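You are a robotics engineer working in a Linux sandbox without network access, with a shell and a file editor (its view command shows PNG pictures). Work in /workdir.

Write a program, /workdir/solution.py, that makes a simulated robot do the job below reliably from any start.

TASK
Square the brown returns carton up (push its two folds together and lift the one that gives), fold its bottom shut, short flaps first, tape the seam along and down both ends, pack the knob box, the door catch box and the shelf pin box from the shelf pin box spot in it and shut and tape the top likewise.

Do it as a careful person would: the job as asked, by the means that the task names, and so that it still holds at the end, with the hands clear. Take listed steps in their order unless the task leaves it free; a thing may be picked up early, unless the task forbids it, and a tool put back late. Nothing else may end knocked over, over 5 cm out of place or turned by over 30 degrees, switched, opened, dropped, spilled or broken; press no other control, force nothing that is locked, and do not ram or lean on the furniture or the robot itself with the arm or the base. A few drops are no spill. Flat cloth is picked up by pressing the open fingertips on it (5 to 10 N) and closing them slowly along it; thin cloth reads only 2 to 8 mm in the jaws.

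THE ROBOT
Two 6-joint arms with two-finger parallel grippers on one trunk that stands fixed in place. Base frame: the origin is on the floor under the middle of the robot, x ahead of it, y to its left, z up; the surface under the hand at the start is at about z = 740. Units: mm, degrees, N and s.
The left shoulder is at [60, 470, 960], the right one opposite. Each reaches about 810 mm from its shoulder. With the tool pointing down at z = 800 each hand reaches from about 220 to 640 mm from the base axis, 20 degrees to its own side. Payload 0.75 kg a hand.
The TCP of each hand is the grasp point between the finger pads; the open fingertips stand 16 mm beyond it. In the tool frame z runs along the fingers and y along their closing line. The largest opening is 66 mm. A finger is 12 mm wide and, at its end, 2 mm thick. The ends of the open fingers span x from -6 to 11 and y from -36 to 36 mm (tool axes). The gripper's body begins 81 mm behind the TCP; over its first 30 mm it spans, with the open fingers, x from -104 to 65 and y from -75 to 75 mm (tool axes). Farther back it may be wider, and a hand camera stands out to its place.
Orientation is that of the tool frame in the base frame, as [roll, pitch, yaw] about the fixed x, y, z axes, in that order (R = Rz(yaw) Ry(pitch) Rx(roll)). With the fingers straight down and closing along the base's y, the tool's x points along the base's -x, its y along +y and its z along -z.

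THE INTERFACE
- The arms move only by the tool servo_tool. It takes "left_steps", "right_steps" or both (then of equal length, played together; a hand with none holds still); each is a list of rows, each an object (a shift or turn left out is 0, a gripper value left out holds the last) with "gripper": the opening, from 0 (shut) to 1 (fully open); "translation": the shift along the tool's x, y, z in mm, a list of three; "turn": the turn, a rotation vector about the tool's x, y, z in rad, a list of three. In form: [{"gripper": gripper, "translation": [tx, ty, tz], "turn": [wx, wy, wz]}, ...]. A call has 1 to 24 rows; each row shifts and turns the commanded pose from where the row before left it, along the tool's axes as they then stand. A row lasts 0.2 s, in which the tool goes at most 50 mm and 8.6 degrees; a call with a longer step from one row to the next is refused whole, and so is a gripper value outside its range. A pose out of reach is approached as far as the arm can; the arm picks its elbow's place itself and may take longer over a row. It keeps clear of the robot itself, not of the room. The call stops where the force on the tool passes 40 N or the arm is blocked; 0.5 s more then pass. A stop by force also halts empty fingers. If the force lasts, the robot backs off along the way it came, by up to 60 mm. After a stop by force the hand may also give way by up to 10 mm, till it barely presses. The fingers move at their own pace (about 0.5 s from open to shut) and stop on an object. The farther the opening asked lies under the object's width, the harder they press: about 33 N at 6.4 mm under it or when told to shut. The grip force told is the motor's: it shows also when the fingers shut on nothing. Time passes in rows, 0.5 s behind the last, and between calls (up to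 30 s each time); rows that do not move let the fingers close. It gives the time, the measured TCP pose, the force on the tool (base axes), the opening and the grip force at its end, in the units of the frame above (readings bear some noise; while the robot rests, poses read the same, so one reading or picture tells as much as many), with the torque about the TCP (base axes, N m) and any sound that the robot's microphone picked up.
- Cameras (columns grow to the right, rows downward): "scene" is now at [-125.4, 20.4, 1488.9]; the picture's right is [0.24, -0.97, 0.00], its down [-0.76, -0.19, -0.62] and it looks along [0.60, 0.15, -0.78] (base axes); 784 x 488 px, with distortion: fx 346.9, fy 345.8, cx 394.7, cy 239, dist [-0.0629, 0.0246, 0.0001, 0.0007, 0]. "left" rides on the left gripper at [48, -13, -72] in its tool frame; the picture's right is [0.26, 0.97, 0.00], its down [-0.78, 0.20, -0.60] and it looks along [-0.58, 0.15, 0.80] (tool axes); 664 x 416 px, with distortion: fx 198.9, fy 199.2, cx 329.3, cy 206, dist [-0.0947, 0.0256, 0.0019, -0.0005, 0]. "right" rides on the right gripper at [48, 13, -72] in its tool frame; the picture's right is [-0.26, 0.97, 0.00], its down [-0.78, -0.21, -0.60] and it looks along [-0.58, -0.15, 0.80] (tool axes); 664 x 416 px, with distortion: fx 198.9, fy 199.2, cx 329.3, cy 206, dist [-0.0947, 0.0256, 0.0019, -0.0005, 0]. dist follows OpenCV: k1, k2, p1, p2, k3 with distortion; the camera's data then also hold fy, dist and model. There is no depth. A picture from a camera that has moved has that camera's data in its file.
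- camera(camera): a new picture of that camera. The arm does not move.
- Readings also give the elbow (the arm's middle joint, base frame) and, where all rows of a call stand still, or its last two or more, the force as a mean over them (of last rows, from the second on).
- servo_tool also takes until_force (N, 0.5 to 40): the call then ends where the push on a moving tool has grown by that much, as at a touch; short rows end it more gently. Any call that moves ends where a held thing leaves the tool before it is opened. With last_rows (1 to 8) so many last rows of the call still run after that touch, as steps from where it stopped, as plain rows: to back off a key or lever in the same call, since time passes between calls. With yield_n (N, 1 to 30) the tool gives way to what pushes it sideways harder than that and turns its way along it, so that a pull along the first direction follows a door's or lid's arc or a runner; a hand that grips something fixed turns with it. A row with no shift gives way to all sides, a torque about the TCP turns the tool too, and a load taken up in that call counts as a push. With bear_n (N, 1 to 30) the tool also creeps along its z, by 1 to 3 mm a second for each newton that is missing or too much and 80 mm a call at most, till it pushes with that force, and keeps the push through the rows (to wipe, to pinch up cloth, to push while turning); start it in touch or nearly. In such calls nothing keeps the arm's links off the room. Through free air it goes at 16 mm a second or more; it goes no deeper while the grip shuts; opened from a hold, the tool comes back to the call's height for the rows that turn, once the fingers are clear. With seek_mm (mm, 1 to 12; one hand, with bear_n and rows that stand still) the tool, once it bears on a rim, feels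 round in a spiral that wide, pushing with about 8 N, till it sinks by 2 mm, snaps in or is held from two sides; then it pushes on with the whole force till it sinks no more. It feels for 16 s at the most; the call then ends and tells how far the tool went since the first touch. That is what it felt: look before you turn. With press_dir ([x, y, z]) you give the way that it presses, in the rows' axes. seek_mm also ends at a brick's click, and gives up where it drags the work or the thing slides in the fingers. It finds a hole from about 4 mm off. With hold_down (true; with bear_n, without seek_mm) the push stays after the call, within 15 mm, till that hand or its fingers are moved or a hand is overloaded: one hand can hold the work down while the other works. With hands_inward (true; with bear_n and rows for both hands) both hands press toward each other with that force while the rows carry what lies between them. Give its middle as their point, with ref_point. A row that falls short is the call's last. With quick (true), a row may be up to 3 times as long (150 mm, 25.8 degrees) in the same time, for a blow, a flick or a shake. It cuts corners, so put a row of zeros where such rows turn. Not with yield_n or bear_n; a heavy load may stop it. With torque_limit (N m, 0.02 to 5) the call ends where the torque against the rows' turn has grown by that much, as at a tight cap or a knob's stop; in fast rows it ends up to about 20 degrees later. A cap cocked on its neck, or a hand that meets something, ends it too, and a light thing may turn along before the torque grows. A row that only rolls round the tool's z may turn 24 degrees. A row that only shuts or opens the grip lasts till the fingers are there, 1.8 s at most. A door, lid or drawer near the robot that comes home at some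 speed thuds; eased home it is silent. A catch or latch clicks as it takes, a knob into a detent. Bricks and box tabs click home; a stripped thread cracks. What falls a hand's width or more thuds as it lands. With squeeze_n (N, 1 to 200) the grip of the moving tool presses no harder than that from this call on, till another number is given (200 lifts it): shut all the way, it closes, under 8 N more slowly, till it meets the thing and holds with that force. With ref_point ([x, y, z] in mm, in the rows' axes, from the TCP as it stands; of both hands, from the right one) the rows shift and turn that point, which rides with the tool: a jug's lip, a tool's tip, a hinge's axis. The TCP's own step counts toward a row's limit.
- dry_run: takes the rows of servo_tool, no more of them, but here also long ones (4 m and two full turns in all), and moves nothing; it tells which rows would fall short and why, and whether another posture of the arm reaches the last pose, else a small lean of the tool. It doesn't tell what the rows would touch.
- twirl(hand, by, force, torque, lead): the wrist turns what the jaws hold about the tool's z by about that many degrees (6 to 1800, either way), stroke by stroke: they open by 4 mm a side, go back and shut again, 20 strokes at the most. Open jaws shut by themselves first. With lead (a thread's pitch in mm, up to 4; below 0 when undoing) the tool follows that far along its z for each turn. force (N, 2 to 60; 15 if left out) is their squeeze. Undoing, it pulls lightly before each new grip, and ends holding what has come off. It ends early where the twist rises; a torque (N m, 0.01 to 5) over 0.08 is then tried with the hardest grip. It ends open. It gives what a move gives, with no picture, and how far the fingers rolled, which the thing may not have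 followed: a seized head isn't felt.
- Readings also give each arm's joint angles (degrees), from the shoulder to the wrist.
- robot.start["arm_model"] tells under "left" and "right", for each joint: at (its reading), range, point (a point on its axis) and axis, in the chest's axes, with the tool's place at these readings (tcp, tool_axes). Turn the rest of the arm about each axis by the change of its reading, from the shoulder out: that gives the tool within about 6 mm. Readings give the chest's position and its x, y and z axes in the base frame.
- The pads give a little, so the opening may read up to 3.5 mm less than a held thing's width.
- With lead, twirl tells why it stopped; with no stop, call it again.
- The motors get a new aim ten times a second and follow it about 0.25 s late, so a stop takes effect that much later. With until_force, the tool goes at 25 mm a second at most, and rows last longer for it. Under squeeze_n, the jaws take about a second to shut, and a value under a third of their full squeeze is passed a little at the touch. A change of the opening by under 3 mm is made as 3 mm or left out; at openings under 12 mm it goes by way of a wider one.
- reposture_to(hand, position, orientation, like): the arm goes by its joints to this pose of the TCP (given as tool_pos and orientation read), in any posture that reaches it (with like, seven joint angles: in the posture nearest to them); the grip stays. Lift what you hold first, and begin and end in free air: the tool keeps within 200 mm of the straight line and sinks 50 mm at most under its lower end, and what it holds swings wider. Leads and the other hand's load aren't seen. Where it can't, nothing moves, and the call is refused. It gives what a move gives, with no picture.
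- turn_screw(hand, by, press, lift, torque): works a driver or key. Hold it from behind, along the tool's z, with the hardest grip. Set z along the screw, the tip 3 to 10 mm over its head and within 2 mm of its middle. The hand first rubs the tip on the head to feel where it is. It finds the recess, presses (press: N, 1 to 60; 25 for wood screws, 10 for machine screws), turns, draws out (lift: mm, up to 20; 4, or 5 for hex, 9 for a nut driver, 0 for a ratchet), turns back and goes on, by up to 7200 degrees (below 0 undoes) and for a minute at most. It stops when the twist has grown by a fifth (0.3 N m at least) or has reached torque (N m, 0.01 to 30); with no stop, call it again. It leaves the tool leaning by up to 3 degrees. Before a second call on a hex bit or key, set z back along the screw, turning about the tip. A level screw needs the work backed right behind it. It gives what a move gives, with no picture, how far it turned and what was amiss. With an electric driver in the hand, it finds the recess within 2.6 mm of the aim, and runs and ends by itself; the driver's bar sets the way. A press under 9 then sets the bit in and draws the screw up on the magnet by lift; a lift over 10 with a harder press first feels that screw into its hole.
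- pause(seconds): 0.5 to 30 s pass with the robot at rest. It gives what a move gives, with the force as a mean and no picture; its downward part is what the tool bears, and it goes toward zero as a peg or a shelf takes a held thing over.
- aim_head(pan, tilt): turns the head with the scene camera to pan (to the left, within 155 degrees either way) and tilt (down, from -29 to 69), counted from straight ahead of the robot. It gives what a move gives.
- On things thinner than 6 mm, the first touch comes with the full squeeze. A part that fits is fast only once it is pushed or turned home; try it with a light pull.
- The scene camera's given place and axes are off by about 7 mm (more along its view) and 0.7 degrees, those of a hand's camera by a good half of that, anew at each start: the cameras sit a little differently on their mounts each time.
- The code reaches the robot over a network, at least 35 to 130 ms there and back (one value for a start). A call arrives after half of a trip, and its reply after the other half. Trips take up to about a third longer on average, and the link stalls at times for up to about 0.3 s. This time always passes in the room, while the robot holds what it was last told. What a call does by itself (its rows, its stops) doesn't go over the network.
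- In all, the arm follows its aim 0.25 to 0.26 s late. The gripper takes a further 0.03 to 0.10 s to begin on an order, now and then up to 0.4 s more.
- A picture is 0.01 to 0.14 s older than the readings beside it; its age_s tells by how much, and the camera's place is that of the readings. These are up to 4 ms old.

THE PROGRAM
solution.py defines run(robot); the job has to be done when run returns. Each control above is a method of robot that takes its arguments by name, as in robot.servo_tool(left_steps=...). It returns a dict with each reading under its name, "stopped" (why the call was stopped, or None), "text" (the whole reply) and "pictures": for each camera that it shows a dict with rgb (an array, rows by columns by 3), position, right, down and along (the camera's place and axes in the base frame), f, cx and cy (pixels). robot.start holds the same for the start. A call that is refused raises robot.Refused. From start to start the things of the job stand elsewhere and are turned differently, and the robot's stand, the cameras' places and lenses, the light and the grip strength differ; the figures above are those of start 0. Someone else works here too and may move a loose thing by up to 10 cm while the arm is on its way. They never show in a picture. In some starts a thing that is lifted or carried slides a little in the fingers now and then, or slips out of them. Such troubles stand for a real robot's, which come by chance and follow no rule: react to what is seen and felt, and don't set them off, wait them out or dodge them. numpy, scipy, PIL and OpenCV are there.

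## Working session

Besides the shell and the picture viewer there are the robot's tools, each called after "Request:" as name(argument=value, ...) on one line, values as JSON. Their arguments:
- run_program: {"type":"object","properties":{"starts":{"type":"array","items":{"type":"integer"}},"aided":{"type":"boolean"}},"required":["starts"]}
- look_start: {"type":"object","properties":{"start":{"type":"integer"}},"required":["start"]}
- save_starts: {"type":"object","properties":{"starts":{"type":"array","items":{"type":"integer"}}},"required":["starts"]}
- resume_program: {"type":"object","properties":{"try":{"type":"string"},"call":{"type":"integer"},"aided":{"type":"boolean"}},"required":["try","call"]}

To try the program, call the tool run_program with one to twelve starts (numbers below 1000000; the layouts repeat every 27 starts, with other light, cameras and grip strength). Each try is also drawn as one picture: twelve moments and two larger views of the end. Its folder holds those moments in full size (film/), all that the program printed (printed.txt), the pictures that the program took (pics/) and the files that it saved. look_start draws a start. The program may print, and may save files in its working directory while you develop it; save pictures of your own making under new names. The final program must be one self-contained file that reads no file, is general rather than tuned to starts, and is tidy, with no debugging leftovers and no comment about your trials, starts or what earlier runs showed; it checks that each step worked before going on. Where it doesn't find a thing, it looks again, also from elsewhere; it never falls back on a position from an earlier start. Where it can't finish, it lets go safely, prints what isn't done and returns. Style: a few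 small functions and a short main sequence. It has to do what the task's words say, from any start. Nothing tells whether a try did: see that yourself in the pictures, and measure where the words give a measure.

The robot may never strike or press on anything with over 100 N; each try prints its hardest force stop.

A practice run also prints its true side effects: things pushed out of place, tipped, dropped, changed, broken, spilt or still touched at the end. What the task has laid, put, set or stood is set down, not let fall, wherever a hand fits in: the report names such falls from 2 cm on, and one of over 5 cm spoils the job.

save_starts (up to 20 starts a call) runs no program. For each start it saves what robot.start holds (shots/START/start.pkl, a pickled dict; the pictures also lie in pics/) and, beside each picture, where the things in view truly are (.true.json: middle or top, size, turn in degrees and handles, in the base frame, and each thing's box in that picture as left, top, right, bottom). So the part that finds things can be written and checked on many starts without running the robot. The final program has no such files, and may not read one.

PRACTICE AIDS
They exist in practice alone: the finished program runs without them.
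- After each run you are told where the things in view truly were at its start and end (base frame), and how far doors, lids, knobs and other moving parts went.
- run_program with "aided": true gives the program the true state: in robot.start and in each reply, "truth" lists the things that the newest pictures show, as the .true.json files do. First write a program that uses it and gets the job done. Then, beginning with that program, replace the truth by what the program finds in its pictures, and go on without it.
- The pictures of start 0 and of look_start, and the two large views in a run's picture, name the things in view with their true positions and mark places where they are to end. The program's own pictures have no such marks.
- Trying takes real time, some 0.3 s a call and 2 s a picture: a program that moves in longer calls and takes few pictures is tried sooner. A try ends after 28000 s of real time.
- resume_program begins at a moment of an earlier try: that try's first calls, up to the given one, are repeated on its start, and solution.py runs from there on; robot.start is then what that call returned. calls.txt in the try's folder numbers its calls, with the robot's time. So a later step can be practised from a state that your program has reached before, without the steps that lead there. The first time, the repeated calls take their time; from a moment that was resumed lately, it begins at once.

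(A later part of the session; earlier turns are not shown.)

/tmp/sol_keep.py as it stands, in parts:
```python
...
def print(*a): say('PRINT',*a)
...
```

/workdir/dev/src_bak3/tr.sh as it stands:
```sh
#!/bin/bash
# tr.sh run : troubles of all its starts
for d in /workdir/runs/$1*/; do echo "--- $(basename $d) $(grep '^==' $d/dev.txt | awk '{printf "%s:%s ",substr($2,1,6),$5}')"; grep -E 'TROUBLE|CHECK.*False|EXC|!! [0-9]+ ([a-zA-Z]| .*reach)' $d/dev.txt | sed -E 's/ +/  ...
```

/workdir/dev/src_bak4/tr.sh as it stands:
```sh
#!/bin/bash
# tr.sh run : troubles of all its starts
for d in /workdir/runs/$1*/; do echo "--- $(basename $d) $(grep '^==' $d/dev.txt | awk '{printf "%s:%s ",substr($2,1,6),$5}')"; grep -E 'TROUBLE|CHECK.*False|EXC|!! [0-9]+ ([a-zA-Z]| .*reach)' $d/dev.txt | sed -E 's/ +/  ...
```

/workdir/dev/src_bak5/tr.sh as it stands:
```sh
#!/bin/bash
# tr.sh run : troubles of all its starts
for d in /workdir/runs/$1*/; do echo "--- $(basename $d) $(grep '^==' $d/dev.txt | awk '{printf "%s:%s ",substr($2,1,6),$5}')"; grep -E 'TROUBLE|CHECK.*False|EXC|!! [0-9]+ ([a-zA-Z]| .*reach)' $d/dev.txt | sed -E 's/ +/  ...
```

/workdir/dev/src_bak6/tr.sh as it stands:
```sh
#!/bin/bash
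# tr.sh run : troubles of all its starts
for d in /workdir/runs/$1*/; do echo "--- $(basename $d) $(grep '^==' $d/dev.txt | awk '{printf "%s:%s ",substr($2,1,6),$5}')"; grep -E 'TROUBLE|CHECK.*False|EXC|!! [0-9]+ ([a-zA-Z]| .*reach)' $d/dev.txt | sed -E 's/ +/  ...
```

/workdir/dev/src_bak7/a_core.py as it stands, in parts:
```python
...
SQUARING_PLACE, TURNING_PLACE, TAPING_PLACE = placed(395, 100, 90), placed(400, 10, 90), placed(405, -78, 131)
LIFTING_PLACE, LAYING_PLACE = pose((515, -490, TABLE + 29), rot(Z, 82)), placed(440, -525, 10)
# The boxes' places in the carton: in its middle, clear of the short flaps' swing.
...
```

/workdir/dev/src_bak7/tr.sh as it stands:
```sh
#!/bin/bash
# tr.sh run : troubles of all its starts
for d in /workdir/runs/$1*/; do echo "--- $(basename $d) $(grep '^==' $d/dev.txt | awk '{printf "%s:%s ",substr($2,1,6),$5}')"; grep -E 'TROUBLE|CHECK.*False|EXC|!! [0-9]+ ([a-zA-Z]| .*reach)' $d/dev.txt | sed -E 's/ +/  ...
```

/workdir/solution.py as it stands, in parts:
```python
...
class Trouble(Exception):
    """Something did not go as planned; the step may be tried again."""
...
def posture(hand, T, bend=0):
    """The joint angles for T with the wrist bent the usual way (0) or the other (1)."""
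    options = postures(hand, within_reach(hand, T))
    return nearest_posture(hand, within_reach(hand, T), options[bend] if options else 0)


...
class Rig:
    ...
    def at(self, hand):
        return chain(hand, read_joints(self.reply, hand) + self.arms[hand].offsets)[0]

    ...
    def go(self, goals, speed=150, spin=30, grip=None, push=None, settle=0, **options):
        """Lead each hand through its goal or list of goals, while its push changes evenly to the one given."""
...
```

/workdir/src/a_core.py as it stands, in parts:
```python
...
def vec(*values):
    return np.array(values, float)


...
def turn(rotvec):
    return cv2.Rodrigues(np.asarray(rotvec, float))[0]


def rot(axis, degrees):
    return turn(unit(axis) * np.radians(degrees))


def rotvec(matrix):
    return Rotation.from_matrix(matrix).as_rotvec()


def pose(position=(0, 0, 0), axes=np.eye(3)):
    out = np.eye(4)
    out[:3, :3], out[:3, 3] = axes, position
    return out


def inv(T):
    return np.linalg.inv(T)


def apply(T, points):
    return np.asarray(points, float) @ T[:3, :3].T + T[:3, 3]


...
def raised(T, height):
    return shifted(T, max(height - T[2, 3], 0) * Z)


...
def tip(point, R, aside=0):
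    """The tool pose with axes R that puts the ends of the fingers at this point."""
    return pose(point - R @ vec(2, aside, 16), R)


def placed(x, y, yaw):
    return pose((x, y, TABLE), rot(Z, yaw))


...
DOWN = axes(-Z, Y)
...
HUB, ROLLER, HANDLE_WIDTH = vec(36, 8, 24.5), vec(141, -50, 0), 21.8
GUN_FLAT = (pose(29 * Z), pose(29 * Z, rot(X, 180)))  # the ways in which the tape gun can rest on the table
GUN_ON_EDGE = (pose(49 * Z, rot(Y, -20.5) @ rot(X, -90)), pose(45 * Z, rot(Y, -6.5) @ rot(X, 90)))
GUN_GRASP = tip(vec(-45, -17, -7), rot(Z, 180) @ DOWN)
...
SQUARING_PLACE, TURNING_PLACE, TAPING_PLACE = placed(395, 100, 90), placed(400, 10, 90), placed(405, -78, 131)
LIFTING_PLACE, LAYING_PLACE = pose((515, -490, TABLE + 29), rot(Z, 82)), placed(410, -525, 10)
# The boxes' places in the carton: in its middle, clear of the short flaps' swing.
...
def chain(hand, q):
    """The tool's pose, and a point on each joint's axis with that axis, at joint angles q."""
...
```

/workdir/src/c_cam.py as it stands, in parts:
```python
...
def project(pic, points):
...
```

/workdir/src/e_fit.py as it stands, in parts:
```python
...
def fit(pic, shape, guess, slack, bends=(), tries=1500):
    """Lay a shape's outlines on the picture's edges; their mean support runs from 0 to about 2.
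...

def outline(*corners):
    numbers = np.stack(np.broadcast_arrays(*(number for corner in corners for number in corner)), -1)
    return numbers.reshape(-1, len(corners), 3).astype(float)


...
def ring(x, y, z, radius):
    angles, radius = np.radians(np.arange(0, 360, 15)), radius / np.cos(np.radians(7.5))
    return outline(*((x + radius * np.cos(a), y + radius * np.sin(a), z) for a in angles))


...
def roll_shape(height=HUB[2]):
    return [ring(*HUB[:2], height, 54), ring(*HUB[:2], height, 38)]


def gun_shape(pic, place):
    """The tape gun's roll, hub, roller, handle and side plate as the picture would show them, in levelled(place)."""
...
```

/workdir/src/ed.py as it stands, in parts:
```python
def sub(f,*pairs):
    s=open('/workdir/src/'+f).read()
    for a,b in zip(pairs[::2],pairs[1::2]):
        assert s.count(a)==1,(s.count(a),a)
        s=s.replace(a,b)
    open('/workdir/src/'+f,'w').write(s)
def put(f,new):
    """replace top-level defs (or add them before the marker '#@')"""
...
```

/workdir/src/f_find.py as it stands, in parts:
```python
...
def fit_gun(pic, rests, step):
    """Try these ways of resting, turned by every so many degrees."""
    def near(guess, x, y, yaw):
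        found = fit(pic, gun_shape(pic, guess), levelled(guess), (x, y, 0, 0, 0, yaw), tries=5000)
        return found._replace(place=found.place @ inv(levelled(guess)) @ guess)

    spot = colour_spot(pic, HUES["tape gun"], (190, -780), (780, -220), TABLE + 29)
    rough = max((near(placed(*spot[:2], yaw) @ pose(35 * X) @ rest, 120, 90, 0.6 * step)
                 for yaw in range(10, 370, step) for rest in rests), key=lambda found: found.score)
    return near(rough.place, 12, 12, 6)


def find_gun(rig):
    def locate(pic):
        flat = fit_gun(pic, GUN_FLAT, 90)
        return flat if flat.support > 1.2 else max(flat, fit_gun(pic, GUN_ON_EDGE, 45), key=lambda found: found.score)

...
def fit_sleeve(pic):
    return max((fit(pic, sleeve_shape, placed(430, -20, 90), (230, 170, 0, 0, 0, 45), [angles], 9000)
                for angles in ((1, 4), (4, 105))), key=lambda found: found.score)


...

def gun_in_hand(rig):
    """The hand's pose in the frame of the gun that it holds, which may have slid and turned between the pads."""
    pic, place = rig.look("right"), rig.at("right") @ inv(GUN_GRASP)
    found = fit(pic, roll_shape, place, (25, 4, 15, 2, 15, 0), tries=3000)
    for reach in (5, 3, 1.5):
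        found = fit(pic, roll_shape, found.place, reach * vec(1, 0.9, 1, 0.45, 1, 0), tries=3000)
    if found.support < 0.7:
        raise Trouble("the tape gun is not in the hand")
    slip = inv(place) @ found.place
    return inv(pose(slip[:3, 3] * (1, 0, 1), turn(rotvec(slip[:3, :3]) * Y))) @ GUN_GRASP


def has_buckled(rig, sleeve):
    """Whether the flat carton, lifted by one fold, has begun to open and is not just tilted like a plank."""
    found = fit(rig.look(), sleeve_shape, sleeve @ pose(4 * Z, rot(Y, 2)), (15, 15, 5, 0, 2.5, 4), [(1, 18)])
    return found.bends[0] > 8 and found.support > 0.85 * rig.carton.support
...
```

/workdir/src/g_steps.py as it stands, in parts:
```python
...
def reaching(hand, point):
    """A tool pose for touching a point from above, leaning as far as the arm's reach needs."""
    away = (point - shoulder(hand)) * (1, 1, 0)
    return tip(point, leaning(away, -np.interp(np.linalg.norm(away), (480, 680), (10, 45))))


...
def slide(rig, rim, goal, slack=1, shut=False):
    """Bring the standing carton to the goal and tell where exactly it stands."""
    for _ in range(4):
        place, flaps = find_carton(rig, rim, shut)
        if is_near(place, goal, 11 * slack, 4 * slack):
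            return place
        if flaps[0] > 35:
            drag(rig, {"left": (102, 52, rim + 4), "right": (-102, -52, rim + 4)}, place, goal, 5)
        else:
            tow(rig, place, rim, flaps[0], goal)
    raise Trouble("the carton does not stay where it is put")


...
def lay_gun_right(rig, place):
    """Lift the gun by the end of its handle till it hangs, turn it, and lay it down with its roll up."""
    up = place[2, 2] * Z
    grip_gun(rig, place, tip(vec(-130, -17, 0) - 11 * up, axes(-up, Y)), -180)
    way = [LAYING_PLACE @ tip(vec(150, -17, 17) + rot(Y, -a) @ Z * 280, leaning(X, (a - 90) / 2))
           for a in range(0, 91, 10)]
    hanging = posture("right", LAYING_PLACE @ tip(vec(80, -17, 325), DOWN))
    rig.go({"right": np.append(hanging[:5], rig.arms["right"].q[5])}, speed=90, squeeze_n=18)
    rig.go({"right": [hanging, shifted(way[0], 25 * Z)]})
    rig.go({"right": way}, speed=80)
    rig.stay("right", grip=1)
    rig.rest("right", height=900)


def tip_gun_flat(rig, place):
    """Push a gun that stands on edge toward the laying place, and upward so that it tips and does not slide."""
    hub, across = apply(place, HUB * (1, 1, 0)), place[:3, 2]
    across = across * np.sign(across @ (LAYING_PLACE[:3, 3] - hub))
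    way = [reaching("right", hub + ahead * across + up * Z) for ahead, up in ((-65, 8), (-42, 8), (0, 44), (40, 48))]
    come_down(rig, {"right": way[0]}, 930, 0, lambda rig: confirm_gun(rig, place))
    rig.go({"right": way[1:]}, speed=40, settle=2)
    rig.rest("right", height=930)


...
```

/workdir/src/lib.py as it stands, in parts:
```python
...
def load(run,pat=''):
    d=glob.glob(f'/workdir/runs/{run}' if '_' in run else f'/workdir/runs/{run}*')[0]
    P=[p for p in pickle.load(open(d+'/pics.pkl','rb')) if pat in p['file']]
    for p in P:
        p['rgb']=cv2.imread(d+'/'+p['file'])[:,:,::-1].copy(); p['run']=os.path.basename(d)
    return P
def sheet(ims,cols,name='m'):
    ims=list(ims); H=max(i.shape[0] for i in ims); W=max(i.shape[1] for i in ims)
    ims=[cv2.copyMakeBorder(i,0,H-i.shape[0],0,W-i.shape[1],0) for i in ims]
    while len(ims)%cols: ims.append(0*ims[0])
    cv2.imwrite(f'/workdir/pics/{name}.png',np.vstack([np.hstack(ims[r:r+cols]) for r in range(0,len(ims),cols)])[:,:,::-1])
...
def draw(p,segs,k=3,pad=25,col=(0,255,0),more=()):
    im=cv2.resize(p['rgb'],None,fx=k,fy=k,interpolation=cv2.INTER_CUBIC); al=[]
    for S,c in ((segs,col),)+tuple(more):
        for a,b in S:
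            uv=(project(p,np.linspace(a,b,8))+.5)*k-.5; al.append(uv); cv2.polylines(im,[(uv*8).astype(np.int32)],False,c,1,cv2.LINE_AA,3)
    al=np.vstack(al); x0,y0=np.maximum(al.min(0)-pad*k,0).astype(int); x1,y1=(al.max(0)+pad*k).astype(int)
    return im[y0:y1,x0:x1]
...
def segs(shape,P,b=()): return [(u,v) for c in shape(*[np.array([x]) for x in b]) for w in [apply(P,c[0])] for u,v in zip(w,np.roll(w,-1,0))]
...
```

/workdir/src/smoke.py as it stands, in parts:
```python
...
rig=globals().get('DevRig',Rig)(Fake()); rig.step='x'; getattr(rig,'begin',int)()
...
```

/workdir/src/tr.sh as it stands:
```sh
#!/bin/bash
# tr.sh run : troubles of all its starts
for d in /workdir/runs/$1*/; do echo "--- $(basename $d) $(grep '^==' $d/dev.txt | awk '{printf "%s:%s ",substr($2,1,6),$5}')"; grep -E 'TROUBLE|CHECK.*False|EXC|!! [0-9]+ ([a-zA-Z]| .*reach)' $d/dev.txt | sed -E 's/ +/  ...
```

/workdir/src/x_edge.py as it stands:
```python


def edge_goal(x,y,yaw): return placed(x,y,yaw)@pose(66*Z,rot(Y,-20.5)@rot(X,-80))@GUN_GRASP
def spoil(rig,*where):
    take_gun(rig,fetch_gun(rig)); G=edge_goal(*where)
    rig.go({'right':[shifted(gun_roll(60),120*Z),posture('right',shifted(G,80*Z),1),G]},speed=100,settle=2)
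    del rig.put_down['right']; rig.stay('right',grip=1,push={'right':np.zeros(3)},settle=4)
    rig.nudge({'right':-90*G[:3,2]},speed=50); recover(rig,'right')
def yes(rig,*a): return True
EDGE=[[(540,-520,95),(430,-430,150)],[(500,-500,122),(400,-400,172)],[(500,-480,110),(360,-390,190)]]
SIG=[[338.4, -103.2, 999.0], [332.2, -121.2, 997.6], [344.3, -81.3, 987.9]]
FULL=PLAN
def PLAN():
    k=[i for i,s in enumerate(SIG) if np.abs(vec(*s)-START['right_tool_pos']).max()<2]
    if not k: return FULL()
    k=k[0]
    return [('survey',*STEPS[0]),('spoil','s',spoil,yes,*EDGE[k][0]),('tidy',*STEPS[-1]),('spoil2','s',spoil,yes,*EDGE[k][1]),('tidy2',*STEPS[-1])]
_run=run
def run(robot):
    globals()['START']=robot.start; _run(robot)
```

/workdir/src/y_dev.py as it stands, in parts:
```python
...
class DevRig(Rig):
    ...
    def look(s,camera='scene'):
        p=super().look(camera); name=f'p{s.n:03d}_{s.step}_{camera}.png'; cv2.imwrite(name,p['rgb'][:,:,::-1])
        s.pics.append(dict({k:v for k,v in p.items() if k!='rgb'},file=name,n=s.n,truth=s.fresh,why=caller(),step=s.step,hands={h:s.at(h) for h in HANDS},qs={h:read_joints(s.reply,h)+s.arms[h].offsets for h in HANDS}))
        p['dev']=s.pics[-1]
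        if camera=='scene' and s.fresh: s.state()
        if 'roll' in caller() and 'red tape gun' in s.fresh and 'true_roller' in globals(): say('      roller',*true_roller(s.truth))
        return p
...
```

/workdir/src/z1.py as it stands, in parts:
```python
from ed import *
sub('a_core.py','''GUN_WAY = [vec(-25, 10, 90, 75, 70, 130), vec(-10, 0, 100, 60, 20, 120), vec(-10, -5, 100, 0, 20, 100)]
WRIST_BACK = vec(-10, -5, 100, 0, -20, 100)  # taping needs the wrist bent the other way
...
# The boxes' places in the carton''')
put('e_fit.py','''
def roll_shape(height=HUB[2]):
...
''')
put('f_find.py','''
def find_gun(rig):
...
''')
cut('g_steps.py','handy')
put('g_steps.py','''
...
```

```bash
cd /workdir/src; cat gi.py; cat > /tmp/u.py <<'EOF'
from lib import *
E=[]
for run in sorted(glob.glob('/workdir/runs/06[369]*')+glob.glob('/workdir/runs/070*')):
    A=pickle.load(open(run+'/pics.pkl','rb')); out=[]
    for p in A:
        if 'gun_in_hand' in p['why'] and 'red tape gun' in p['truth'] and len(p.get('fits',()))==4:
            g=p['truth']['red tape gun']; place=p['fits'][0][0]; c,h=apply(inv(place),[g['centre'],g['handles'][0]]); d=c-h
            tr=np.degrees(np.arctan2(-d[2],d[0])); es=[np.degrees(rotvec((inv(place)@f[4][0])[:3,:3])[1]) for f in p['fits']]; sc=[f[4][2] for f in p['fits']]
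            out.append('%.0f:%+.0f/%+.0f'%(tr,es[-1]-tr,es[np.argmax(sc)]-tr)); E.append([*(np.array(es)-tr),es[np.argmax(sc)]-tr])
    if out: print(run[14:],*out)
E=np.array(E); print(E.mean(0),E.std(0),abs(E).max(0))
EOF
./py /tmp/u.py
```

```text
from lib import *
for run in sorted(sum((glob.glob(f'/workdir/runs/{a}*') for a in sys.argv[1:]),[])):
    if not os.path.exists(run+'/pics.pkl'): continue
    P=[p for p in pickle.load(open(run+'/pics.pkl','rb')) if 'gun_in_hand' in p['why']]
    out=[]
    for p in P:
        f=p['fits']; slip=inv(f[0][0])@f[-1][4][0]; ry=np.degrees(rotvec(slip[:3,:3]))[1]
        S=pose(slip[:3,3]*(1,0,1),rot(Y,ry)); r=apply(S,ROLLER)-ROLLER
        out.append('q%.2f x%3.0f lat%4.0f ry%3.0f'%(f[-1][4][3],r[0],r[2],ry))
    for i in range(0,len(out),3): print(run[14:].ljust(12),' | '.join(out[i:i+3]))
063_start28 -1:+1/+1 -1:+2/+1 -1:+0/+0 -0:+1/+1 -1:+0/+0 -2:+2/+1
063_start29 0:+1/+1 0:+0/+0 -0:+1/+1 0:+0/+0 1:+1/+1 1:+1/+1
063_start30 3:+1/+1 2:+1/+0 1:+2/+2 -0:+5/+5 -1:+0/+0 -3:+1/+2
063_start34 -0:-0/+0 0:+1/-0 -0:+1/+1 0:-0/-0 0:+0/+0 -0:+1/+0
063_start35 1:+5/+6 1:+0/+0 1:+1/+1 0:+1/-1 1:-7/-8 -5:-0/-0 1:+1/+0 1:-7/-7 -2:+0/-0 1:+0/+1 1:+1/+1 1:-0/-0 1:+1/+2 2:-14/-14 2:-0/-0 10:-0/-0 10:-10/-12 14:-1/-1 7:+0/+0 7:+4/+4 -0:-0/-0 0:+2/+1 1:-14/-14 1:+0/+0 0:+1/+1 1:-14/-12 -0:-11/-11
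063_start36 1:-1/-1 1:-0/-1 -0:-1/-1 0:-0/-0 1:-1/-1 -2:-0/-0 0:-0/-0 0:-0/-0 -1:-1/-1
063_start37 -1:+1/-1 -0:-1/+1 -2:+1/+0 -0:-0/-0 1:-0/-0 -0:+2/+2
063_start51 0:+0/+0 -0:+1/+1 -3:+2/+1 -0:-0/-0 -0:+0/+0 -2:+2/+2
066_start36 0:-1/-1 -0:+1/+1 -0:-1/-1 -0:-0/+0 -0:+0/+0 -1:+1/+0
066_start38 2:+0/+0 2:+2/+2 1:+1/-0 1:+1/+1 1:+1/+1 1:+0/+0
066_start39 -1:+1/+1 -2:+3/+3 -2:+1/+1 -1:+1/+1 -1:+1/+1 -2:+1/+1
066_start40 4:-0/-0 4:+2/+3 2:+1/+1 -1:-0/-0 -2:+1/+1 -3:+1/+1
066_start41 -3:+0/+2 -4:+2/+2 -2:-0/-0 0:-0/-0 -0:+1/+1 -1:-0/-0
066_start42 0:+1/+2 1:+1/+1 -0:+4/+2 0:+1/+1 1:+1/+2 0:+4/+4
066_start43 0:-0/-0 -0:+1/+1 -1:+1/+1 2:+0/+0 2:+1/+1 1:+1/+1
069_start47 -0:-1/-1 -1:+1/+1 -2:+1/+1 -1:-1/-1 -2:+2/+2 -4:+0/+1
069_start48 -0:+1/+1 -1:+2/+2 -1:+3/+1 -1:+1/+1 0:+1/+1 -0:+1/+1
069_start55 -0:+0/+0 1:+2/+2 -0:+1/-0 0:+0/+1 0:+2/+2 -1:+1/+1
070_start40 10:-1/-2 9:-0/-0 8:+1/+1 -0:+0/+0 0:+2/+1 -1:+2/+2
070_start41 -1:+3/+0 -2:+5/+1 -5:+6/+6 0:+1/+2 1:+1/+1 -1:-0/+1 -0:+1/+1 0:+1/+2 -1:+1/+1
[0.38 0.24 0.33 0.28 0.16] [3.19 2.98 3.01 2.87 2.84] [17.19 15.7  14.92 13.99 13.96]
```

```bash
cd /workdir/src; cat > gih.py <<'EOF'
from lib import *
from multiprocessing import Pool
def cases(thr=2.5):
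    C=[]
    for run in sorted(glob.glob('/workdir/runs/06[369]*')+glob.glob('/workdir/runs/07*')):
        if not os.path.exists(run+'/pics.pkl'): continue
        for p in pickle.load(open(run+'/pics.pkl','rb')):
            if 'gun_in_hand' in p['why'] and 'red tape gun' in p['truth'] and len(p.get('fits',()))>=4:
                g=p['truth']['red tape gun']; place=p['fits'][0][0]; c,h=apply(inv(place),[g['centre'],g['handles'][0]]); d=c-h
                p['tr']=np.degrees(np.arctan2(-d[2],d[0])); p['place']=place; p['c']=c; p['tz']=np.degrees(np.arctan2(d[1],d[0])-np.arctan2(17,93.5))
                if abs(ry(p,p['fits'][-1][4][0]))>thr: p['rgb']=cv2.imread(run+'/'+p['file'])[:,:,::-1].copy(); p['run']=run[14:]; C.append(p)
    return C
def ry(p,T): return np.degrees(rotvec((inv(p['place'])@T)[:3,:3])[1])-p['tr']
EOF
cat > /tmp/u.py <<'EOF'
from gih import *
C=cases(); ims=[]
for p in C:
    T=p['fits'][-1][4][0]; print(p['run'],p['n'],'true',p['c'].round(),'%.0f twist %.0f'%(p['tr'],p['tz']),'est',(inv(p['place'])@T)[:3,3].round(),'err %.0f'%ry(p,T),[round(f[4][2]) for f in p['fits']],p['fits'][0][1])
    im=p['rgb'].copy()
    for l in roll_shape(): cv2.polylines(im,[project(p,apply(T,l[0])).astype(np.int32)],True,(0,255,0),1)
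    ims.append(cv2.resize(im[:330,:450],None,fx=.6,fy=.6,interpolation=cv2.INTER_AREA))
sheet(ims,5)
EOF
./py /tmp/u.py
```

```text
063_start30 427 true [-7.  4.  8.] -0 twist -0 est [ 1. -1.  5.] err 5 [994, 1082, 1114, 1108] (25, 4, 15, 2, 15, 0)
063_start35 195 true [-1.  2.  4.] 1 twist -0 est [-1.  4.  6.] err 5 [1021, 1033, 1058, 1049] (25, 4, 15, 2, 15, 0)
063_start35 293 true [-1.  5.  3.] 1 twist 5 est [-5. -5.  8.] err -7 [594, 623, 592, 570] (25, 4, 15, 2, 15, 0)
063_start35 378 true [-2.  7.  5.] 1 twist 7 est [-8. -3.  7.] err -7 [601, 632, 650, 665] (25, 4, 15, 2, 15, 0)
063_start35 672 true [-0.  5.  3.] 2 twist 6 est [ 7.  8. 11.] err -14 [488, 620, 645, 680] (25, 4, 15, 2, 15, 0)
063_start35 756 true [ 5.  8. -3.] 10 twist 8 est [ 1.  8. -4.] err -10 [643, 646, 664, 646] (25, 4, 15, 2, 15, 0)
063_start35 840 true [ 2.  6. -0.] 7 twist 7 est [ 0. -3. 14.] err 4 [559, 533, 572, 580] (25, 4, 15, 2, 15, 0)
063_start35 924 true [2. 6. 6.] 1 twist 6 est [-3. -3.  8.] err -14 [541, 598, 590, 651] (25, 4, 15, 2, 15, 0)
063_start35 1008 true [-1.  5.  4.] 1 twist 7 est [-3. -6. 10.] err -14 [419, 648, 620, 620] (25, 4, 15, 2, 15, 0)
063_start35 1034 true [19.  5. 12.] -0 twist 5 est [23. -3. 20.] err -11 [639, 812, 897, 982] (25, 4, 15, 2, 15, 0)
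066_start39 221 true [4. 3. 6.] -2 twist 1 est [2. 2. 7.] err 3 [1269, 1427, 1453, 1493] (25, 4, 15, 2, 15, 0)
066_start42 247 true [-1.  2.  5.] -0 twist -1 est [-1. -0.  5.] err 4 [1082, 1010, 1034, 1041] (25, 4, 15, 2, 15, 0)
066_start42 467 true [0. 2. 4.] 0 twist -1 est [ 2. -4.  9.] err 4 [1047, 1084, 1096, 1117] (25, 4, 15, 2, 15, 0)
069_start48 238 true [-3.  2.  2.] -1 twist 1 est [-2.  2.  2.] err 3 [1122, 1351, 1336, 1210] (25, 4, 15, 2, 15, 0)
070_start41 218 true [-3. -4.  0.] -1 twist 1 est [-2.  2.  1.] err 3 [1140, 1260, 1213, 1121] (25, 4, 15, 2, 15, 0)
070_start41 237 true [-5. -3.  2.] -2 twist 1 est [-1. -1.  7.] err 5 [1296, 1191, 1027, 1036] (25, 4, 15, 2, 15, 0)
070_start41 263 true [-5. -2.  5.] -5 twist 1 est [-2. -2.  8.] err 6 [1105, 1126, 1107, 1133] (25, 4, 15, 2, 15, 0)
```

View /workdir/pics/m.png

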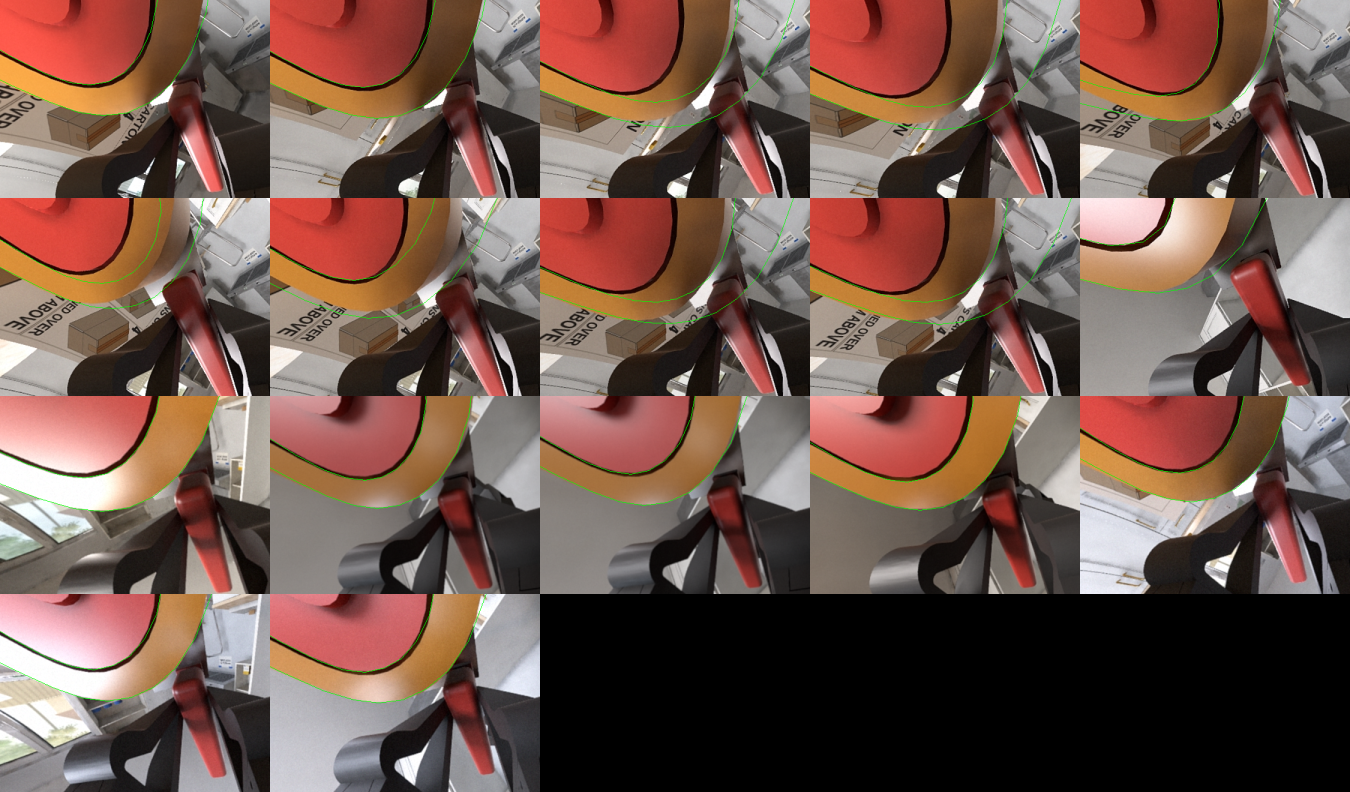

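```bash
cd /workdir/src; cat > /tmp/u.py <<'EOF'
from gih import *
C=[p for p in cases(1.9) if abs(p['tz'])<3]; print(len(C))
def chainfit(p,shape,tries):
    f=fit(p,shape,p['place'],(25,4,15,2,15,0),tries=tries)
    for reach in (5,3,1.5):
        f=max(f,fit(p,shape,f.place,reach*vec(1,.9,1,.45,1,0),tries=tries),key=lambda f:f.score)
    return f
three=lambda: roll_shape()+[ring(*HUB[:2],HUB[2]+1,36.5)]
def job(p):
    out=[]
    for shape in (roll_shape,):
        F=[chainfit(p,shape,t) for t in (3000,3250,3500,3750)]
        out+=[ry(p,max(F[:k],key=lambda f:f.score).place) for k in (1,2,3,4)]
    return out,[(round(f.score),round(ry(p,f.place))) for f in F]
t=time.time(); R=Pool(2).map(job,C); print((time.time()-t)*2/len(C)/4)
for p,r in zip(C,R): print(p['run'],p['n'],'%.1f'%ry(p,p['fits'][-1][4][0]),np.round(r[0],1),r[1])
E=np.array([r[0] for r in R]); print(E.mean(0),abs(E).max(0))
EOF
./py /tmp/u.py
```

```text
16
0.8990930169820786
063_start30 238 2.3 [2.4 2.4 2.5 2.2] [(1679, 2), (1678, 3), (1679, 3), (1694, 2)]
063_start30 427 5.2 [5.2 5.2 5.2 5.2] [(1114, 5), (1111, 5), (1095, 5), (1062, 0)]
063_start35 195 4.9 [6.4 0.3 0.3 0.3] [(1058, 6), (1290, 0), (1259, 0), (1114, 0)]
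063_start35 911 2.2 [0.7 0.7 0.7 0.7] [(1138, 1), (1117, 0), (1170, 1), (1148, 1)]
063_start51 234 2.2 [1.5 1.5 1.5 2. ] [(1561, 1), (1518, 2), (1557, 1), (1566, 2)]
063_start51 536 2.1 [1.6 1.6 1.8 1.8] [(1470, 2), (1473, 2), (1482, 2), (1464, 2)]
066_start38 222 2.5 [3.3 1.9 3.1 3.1] [(1349, 3), (1369, 2), (1373, 3), (1371, 2)]
066_start39 221 2.8 [2.8 2.5 2.5 2.5] [(1493, 3), (1506, 2), (1497, 2), (1499, 2)]
066_start40 257 2.2 [2.7 2.7 1.7 2.2] [(1605, 3), (1601, 2), (1614, 2), (1628, 2)]
066_start41 212 2.3 [1.5 1.5 1.8 1.8] [(1137, 2), (1133, 2), (1143, 2), (1136, 1)]
066_start42 247 3.7 [1.9 1.9 1.9 1.9] [(1082, 2), (1045, 4), (1079, 1), (1065, 2)]
066_start42 467 4.1 [4.1 4.5 1.3 1.3] [(1117, 4), (1129, 5), (1147, 1), (1121, 4)]
069_start48 238 3.0 [1.7 0.9 1.5 1.5] [(1370, 2), (1376, 1), (1381, 1), (1375, 1)]
070_start41 218 3.2 [0.5 0.5 0.6 0.6] [(1260, 0), (1257, 0), (1289, 1), (1263, 0)]
070_start41 237 5.2 [0.5 0.5 0.6 0.7] [(1309, 1), (1302, 1), (1311, 1), (1319, 1)]
070_start41 263 6.0 [5.7 0.6 0.5 0.5] [(1126, 6), (1215, 1), (1227, 0), (1188, 1)]
[2.66 1.84 1.72 1.77] [6.45 5.2  5.2  5.2 ]
```

```bash
cd /workdir/src; cat > /tmp/e1.py <<'EOF'
from ed import *
sub('g_steps.py','(102, 52, rim + 4), "right": (-102, -52, rim + 4)}, place, goal, 5)','(85, 45, rim + 4), "right": (-85, -45, rim + 4)}, place, goal, 6.5)',
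'tip(vec(80, -17, 325), DOWN)','tip(vec(-15, -17, 325), DOWN)',
'''    rig.go({"right": np.append(hanging[:5], rig.arms["right"].q[5])}, speed=90, squeeze_n=18)''',
'''    rig.go({"right": chain("right", np.append(hanging[:5], rig.arms["right"].q[5]))[0]}, speed=80, squeeze_n=18)''',
'way[0]}, 930, 0','way[0]}, 1000, 0','rig.rest("right", height=930)','rig.rest("right", height=1000)')
sub('a_core.py','placed(410, -525, 10)','placed(440, -525, 10)',
'''GUN_ON_EDGE = (pose(49 * Z, rot(Y, -20.5) @ rot(X, -90)), pose(45 * Z, rot(Y, -6.5) @ rot(X, 90)))''',
'''GUN_ON_EDGE = [pose(height * Z, rot(Y, pitch) @ rot(X, roll))
               for height, pitch, roll in ((49, -20.5, -90), (87, 49.5, -90), (45, -6.5, 90))]''',
'GUN_FLAT = (pose(29 * Z), pose(29 * Z, rot(X, 180)))','GUN_FLAT = [pose(29 * Z), pose(29 * Z, rot(X, 180))]')
put('f_find.py','''def gun_in_hand(rig):
    """The hand's pose in the frame of the gun that it holds, which may have slid and turned between the pads."""
    def narrow_down(tries):
        best = fit(pic, roll_shape, place, (25, 4, 15, 2, 15, 0), tries=tries)
        for reach in (5, 3, 1.5):
            best = best_of([best, fit(pic, roll_shape, best.place, reach * vec(1, 0.9, 1, 0.45, 1, 0), tries=tries)])
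        return best

    pic, place = rig.look("right"), rig.at("right") @ inv(GUN_GRASP)
    found = best_of(narrow_down(tries) for tries in (3000, 3250, 3500))
    if found.support < 0.7:
        raise Trouble("the tape gun is not in the hand")
    slip = inv(place) @ found.place
    return inv(pose(slip[:3, 3] * (1, 0, 1), turn(rotvec(slip[:3, :3]) * Y))) @ GUN_GRASP
''')
sub('e_fit.py','''def outline(*corners):''','''def best_of(sightings):
    return max(sightings, key=lambda found: found.score)


def outline(*corners):''')
sub('f_find.py','''    rough = max((near(placed(*spot[:2], yaw) @ pose(35 * X) @ rest, 120, 90, 0.6 * step)
                 for yaw in range(10, 370, step) for rest in rests), key=lambda found: found.score)
''','''    rough = best_of(near(placed(*spot[:2], yaw) @ pose(35 * X) @ rest, 120, 90, 0.6 * step)
                    for yaw in range(10, 370, step) for rest in rests)
''','max(flat, fit_gun(pic, GUN_ON_EDGE, 45), key=lambda found: found.score)','best_of([flat, fit_gun(pic, GUN_ON_EDGE, 45)])',
'''    return max((fit(pic, sleeve_shape, placed(430, -20, 90), (230, 170, 0, 0, 0, 45), [angles], 9000)
                for angles in ((1, 4), (4, 105))), key=lambda found: found.score)
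''','''    return best_of(fit(pic, sleeve_shape, placed(430, -20, 90), (230, 170, 0, 0, 0, 45), [angles], 9000)
                   for angles in ((1, 4), (4, 105)))
''')
sub('x_edge.py','(500,-500,122)','(500,-540,122)','(360,-390,190)','(360,-410,186)')
EOF
./py /tmp/e1.py; { cat [a-h]_*.py x_log.py y_dev.py x_edge.py; echo "FILM={'roll':24}; LIMIT=4"; } > ../solution.py; ./smoke.py 2>&1 | tail -5; awk 'length>120{print FILENAME":"FNR}' [a-h]_*.py
cat > /tmp/t.py <<'EOF'
from lib import *
for x in (300,400,500,600,660,700):
  r=[]
  for y in (-620,-470,-320):
    try: r.append(posture('right',raised(reaching('right',vec(x,y,802)),1000)).round())
    except Trouble: r.append(None)
  print(x,*r)
print(posture("right", LAYING_PLACE @ tip(vec(-15, -17, 325), DOWN)))
EOF
./py /tmp/t.py
```

```text
square_up trouble the carton does not stay where it is put
smoke ok
300 [-32. -20. 122.   0.  67.  -0.] [  0. -28. 129.   0.  69.   0.] [ 32. -20. 122.  -0.  67.  -0.]
400 [-24.  -3. 106.  -0.  67.  -0.] [  0.  -9. 112.   0.  67.   0.] [ 24.  -3. 106.  -0.  67.   0.]
500 [-19.  14.  83.  -0.  72.   0.] [ 0. 10. 90.  0. 71.  0.] [19. 14. 83.  0. 72. -0.]
600 [-16.  24.  72.  -0.  61.  -0.] [ 0. 22. 73.  0. 64.  0.] [16. 24. 72.  0. 61.  0.]
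660 [-14.  30.  65.  -0.  51.   0.] [ 0. 28. 68.  0. 54.  0.] [14. 30. 65.  0. 51. -0.]
700 [-13.  34.  60.  -0.  44.   0.] [ 0. 32. 63.  0. 47.  0.] [13. 34. 60.  0. 44. -0.]
[-11.31   3.66  81.54   0.    94.8  -21.31]
```

Request:
run_program(starts=[4,22,23], aided=true)

```text
start 4: the program ran to its end; ended at 408 s after 125 calls; force stops 0; side effects: none; picture: runs/071_start4/film.png
truly, at the start (base frame, mm): knob box middle [319.0, 132.0, 759.0], turned 3.0 degrees; brown returns carton inside top [415.0, -55.0, 828.0], turned -90.0 degrees; door catch box middle [468.0, 162.0, 755.0], turned -86.0 degrees; shelf pin box middle [570.0, 170.0, 757.0], turned -81.0 degrees; brown returns carton front bottom flap middle [366.0, -55.0, 742.0], turned to 0.0 degrees (shut 90.0, open 0.0); brown returns carton left bottom flap middle [370.0, -20.0, 749.0], turned to 0.0 degrees (shut 90.0, open 0.0); brown returns carton back bottom flap middle [366.0, -225.0, 752.0], turned to 0.0 degrees (shut 90.0, open 0.0); brown returns carton left wall middle [460.0, -20.0, 749.0], turned to 2.0 degrees (shut 90.0, open 0.0); brown returns carton right bottom flap middle [370.0, -260.0, 745.0], turned to -0.0 degrees (shut 90.0, open 0.0); brown returns carton back wall middle [460.0, -225.0, 752.0], turned to 178.0 degrees (shut 90.0, open 0.0); brown returns carton left top flap middle [550.0, -20.0, 749.0], turned to 0.0 degrees (shut 90.0, open 0.0); brown returns carton front top flap middle [554.0, -55.0, 742.0], turned to 0.0 degrees (shut 90.0, open 0.0); brown returns carton back top flap middle [554.0, -225.0, 752.0], turned to 0.0 degrees (shut 90.0, open 0.0)
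truly, at the end (base frame, mm): knob box middle [319.0, 132.0, 759.0], turned 3.0 degrees; brown returns carton inside top [415.0, -55.0, 828.0], turned -90.0 degrees; door catch box middle [468.0, 162.0, 755.0], turned -86.0 degrees; shelf pin box middle [570.0, 170.0, 757.0], turned -81.0 degrees; red tape gun middle [469.0, -500.0, 769.0], turned 12.0 degrees
truly, parts that move: brown returns carton front bottom flap turns from 90 (shut) to 0 (open) degrees: 0 at the start, 0 to 0 on the way, 0 at the end; brown returns carton left bottom flap turns from 90 (shut) to 0 (open) degrees: 0 at the start, 0 to 0 on the way, 0 at the end; brown returns carton back bottom flap turns from 90 (shut) to 0 (open) degrees: 0 at the start, 0 to 0 on the way, 0 at the end; brown returns carton left wall turns from 90 (shut) to 0 (open) degrees: 2 at the start, 2 to 2 on the way, 2 at the end; brown returns carton right bottom flap turns from 90 (shut) to 0 (open) degrees: -0 at the start, -0 to -0 on the way, -0 at the end; brown returns carton back wall turns from 90 (shut) to 0 (open) degrees: 178 at the start, 178 to 178 on the way, 178 at the end; brown returns carton left top flap turns from 90 (shut) to 0 (open) degrees: 0 at the start, 0 to 0 on the way, 0 at the end; brown returns carton front top flap turns from 90 (shut) to 0 (open) degrees: 0 at the start, 0 to 0 on the way, 0 at the end

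start 22: the program ran to its end; ended at 466 s after 135 calls; force stops 0; side effects: none; picture: runs/071_start22/film.png
truly, at the start (base frame, mm): brown returns carton middle [408.0, -61.0, 742.0], turned -82.0 degrees; knob box middle [342.0, 185.0, 759.0], turned 163.0 degrees; brown returns carton inside top [364.0, -67.0, 828.0], turned -82.0 degrees; door catch box middle [494.0, 222.0, 755.0], turned -90.0 degrees; shelf pin box middle [575.0, 188.0, 757.0], turned -92.0 degrees; brown returns carton left bottom flap middle [314.0, -39.0, 749.0], turned to 0.0 degrees (shut 90.0, open 0.0); brown returns carton front bottom flap middle [315.0, -74.0, 742.0], turned to 0.0 degrees (shut 90.0, open 0.0); brown returns carton left wall middle [403.0, -26.0, 749.0], turned to 2.0 degrees (shut 90.0, open 0.0); brown returns carton back bottom flap middle [340.0, -243.0, 752.0], turned to 0.0 degrees (shut 90.0, open 0.0); brown returns carton left top flap middle [492.0, -13.0, 749.0], turned to 0.0 degrees (shut 90.0, open 0.0); brown returns carton back wall middle [432.0, -229.0, 752.0], turned to 178.0 degrees (shut 90.0, open 0.0); brown returns carton front top flap middle [501.0, -47.0, 742.0], turned to 0.0 degrees (shut 90.0, open 0.0); brown returns carton back top flap middle [525.0, -215.0, 752.0], turned to 0.0 degrees (shut 90.0, open 0.0)
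truly, at the end (base frame, mm): knob box middle [342.0, 185.0, 759.0], turned 163.0 degrees; brown returns carton inside top [365.0, -63.0, 828.0], turned -82.0 degrees; door catch box middle [494.0, 222.0, 755.0], turned -90.0 degrees; shelf pin box middle [575.0, 188.0, 757.0], turned -92.0 degrees; red tape gun middle [450.0, -426.0, 827.0], turned 165.0 degrees
truly, parts that move: brown returns carton left bottom flap turns from 90 (shut) to 0 (open) degrees: 0 at the start, 0 to 0.4 on the way, 0.4 at the end; brown returns carton front bottom flap turns from 90 (shut) to 0 (open) degrees: 0 at the start, 0 to 0 on the way, -0 at the end; brown returns carton left wall turns from 90 (shut) to 0 (open) degrees: 2 at the start, 2 to 2 on the way, 2 at the end; brown returns carton back bottom flap turns from 90 (shut) to 0 (open) degrees: 0 at the start, 0 to 0.2 on the way, 0.2 at the end; brown returns carton left top flap turns from 90 (shut) to 0 (open) degrees: 0 at the start, 0 to 0.1 on the way, 0.1 at the end; brown returns carton back wall turns from 90 (shut) to 0 (open) degrees: 178 at the start, 178 to 178 on the way, 178 at the end; brown returns carton front top flap turns from 90 (shut) to 0 (open) degrees: 0 at the start, 0 to 0.2 on the way, 0.2 at the end; brown returns carton back top flap turns from 90 (shut) to 0 (open) degrees: 0 at the start, 0 to 0.1 on the way, 0.1 at the end

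start 23: the program ran to its end; ended at 418 s after 130 calls; force stops 0; side effects: none; picture: runs/071_start23/film.png
truly, at the start (base frame, mm): knob box middle [311.0, 202.0, 759.0], turned 131.0 degrees; brown returns carton inside top [409.0, -57.0, 828.0], turned -94.0 degrees; door catch box middle [414.0, 234.0, 755.0], turned -72.0 degrees; shelf pin box middle [537.0, 138.0, 757.0], turned -96.0 degrees; brown returns carton front bottom flap middle [360.0, -53.0, 742.0], turned to 0.0 degrees (shut 90.0, open 0.0); brown returns carton back bottom flap middle [349.0, -223.0, 752.0], turned to 0.0 degrees (shut 90.0, open 0.0); brown returns carton left bottom flap middle [366.0, -19.0, 749.0], turned to 0.0 degrees (shut 90.0, open 0.0); brown returns carton back wall middle [442.0, -229.0, 752.0], turned to 178.0 degrees (shut 90.0, open 0.0); brown returns carton left wall middle [456.0, -25.0, 749.0], turned to 2.0 degrees (shut 90.0, open 0.0); brown returns carton front top flap middle [547.0, -66.0, 742.0], turned to 0.0 degrees (shut 90.0, open 0.0); brown returns carton left top flap middle [546.0, -31.0, 749.0], turned to 0.0 degrees (shut 90.0, open 0.0); brown returns carton back top flap middle [536.0, -236.0, 752.0], turned to 0.0 degrees (shut 90.0, open 0.0)
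truly, at the end (base frame, mm): knob box middle [311.0, 202.0, 759.0], turned 131.0 degrees; brown returns carton inside top [404.0, -44.0, 828.0], turned -93.0 degrees; door catch box middle [414.0, 234.0, 755.0], turned -72.0 degrees; shelf pin box middle [537.0, 138.0, 757.0], turned -96.0 degrees; red tape gun middle [454.0, -490.0, 769.0], turned 9.0 degrees
truly, parts that move: brown returns carton front bottom flap turns from 90 (shut) to 0 (open) degrees: 0 at the start, 0 to 0.3 on the way, 0.3 at the end; brown returns carton back bottom flap turns from 90 (shut) to 0 (open) degrees: 0 at the start, 0 to 0 on the way, 0 at the end; brown returns carton left bottom flap turns from 90 (shut) to 0 (open) degrees: 0 at the start, 0 to 0.1 on the way, 0.1 at the end; brown returns carton back wall turns from 90 (shut) to 0 (open) degrees: 178 at the start, 178 to 178 on the way, 178 at the end; brown returns carton left wall turns from 90 (shut) to 0 (open) degrees: 2 at the start, 2 to 2 on the way, 2 at the end; brown returns carton front top flap turns from 90 (shut) to 0 (open) degrees: 0 at the start, 0 to 0.1 on the way, 0.1 at the end; brown returns carton left top flap turns from 90 (shut) to 0 (open) degrees: 0 at the start, 0 to 0.3 on the way, 0.3 at the end; brown returns carton back top flap turns from 90 (shut) to 0 (open) degrees: 0 at the start, -0.5 to 0 on the way, -0 at the end
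```

```bash
cd /workdir/src; W=200 ./tr.sh 071; for s in 4 22 23; do echo "=== $s"; sed -n '/^== spoil/,$p' ../runs/071_start$s/dev.txt | grep -E "^==|   T |fetch_gun.tip_gun" | sed -E 's/ +/ /g; s/ e\[.*//; s/ at call.*//' | cut -c1-60 | tr '\n' ';'; echo; done
```

```text
--- 071_start22 survey:0 spoil:31 tidy:51 spoil2:73 tidy2:94 
TROUBLE 86 the right hand cannot reach [ 425. -498. 821.] ['spoil', 'nudge', 'go', 'leg', 'nearest_posture']
TROUBLE 97 the tape gun has been moved ['tidy_gun', 'fetch_gun', 'tip_gun_flat', 'come_down', '<lambda>', 'confirm_gun', 'confirm']
CHECK tidy2 False
TROUBLE 107 the tape gun has been moved ['tidy_gun', 'fetch_gun', 'tip_gun_flat', 'come_down', '<lambda>', 'confirm_gun', 'confirm']
CHECK tidy2 False
TROUBLE 117 the tape gun has been moved ['tidy_gun', 'fetch_gun', 'tip_gun_flat', 'come_down', '<lambda>', 'confirm_gun', 'confirm']
CHECK tidy2 False
TROUBLE 127 the tape gun has been moved ['tidy_gun', 'fetch_gun', 'tip_gun_flat', 'come_down', '<lambda>', 'confirm_gun', 'confirm']
CHECK tidy2 False
EXC Abort('put the tape gun back') [('run', 1504), ('DO', 1523), ('attempt', 1412), ('st', 1516)]
tints 
--- 071_start23 survey:0 spoil:31 tidy:51 spoil2:84 tidy2:103 finish: 
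tints 
--- 071_start4 survey:0 spoil:31 tidy:51 spoil2:77 tidy2:98 finish: 
tints 
=== 4
== spoil;== tidy; T 52 red[531,-529,789]101/90;#56 t144 fetch_gun.tip_gun_flat r p[488 -501 857]; T 58 red[389,-588,767]146/176; T 69 red[436,-531,769]9/0;== spoil2; T 78 red[470,-501,769]11/0;== tidy2; T 99 red[423,-455,789]154/90;#103 t321 fetch_gun.tip_gun_flat r p[379 -480 858]; T 105 red[359,-604,768]177/174; T 116 red[425,-533,769]9/0; T 125 red[469,-500,769]12/0;== finished 125;
=== 22
== spoil;== tidy; T 52 red[489,-485,789]117/90;#56 t151 fetch_gun.tip_gun_flat r p[430 -475 858]; T 58 red[429,-512,789]140/90;#62 t192 fetch_gun.tip_gun_flat r p[431 -466 861]; T 64 red[489,-449,771]116/3;== spoil2; T 74 red[481,-517,769]0/0;== tidy2; T 95 red[450,-426,827]165/90;
=== 23
== spoil;== tidy; T 52 red[483,-554,789]128/90;#56 t146 fetch_gun.tip_gun_flat r p[437 -551 859]; T 58 red[430,-588,789]148/90;#62 t186 fetch_gun.tip_gun_flat r p[421 -533 858]; T 64 red[506,-493,769]128/0; T 76 red[436,-528,769]9/0;== spoil2; T 85 red[454,-490,769]9/0;== tidy2; T 104 red[399,-417,789]176/90;#108 t350 fetch_gun.tip_gun_flat r p[362 -456 858]; T 110 red[413,-574,767]-144/176; T 121 red[422,-530,769]8/0; T 130 red[454,-490,769]9/0;== finished 130;
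```

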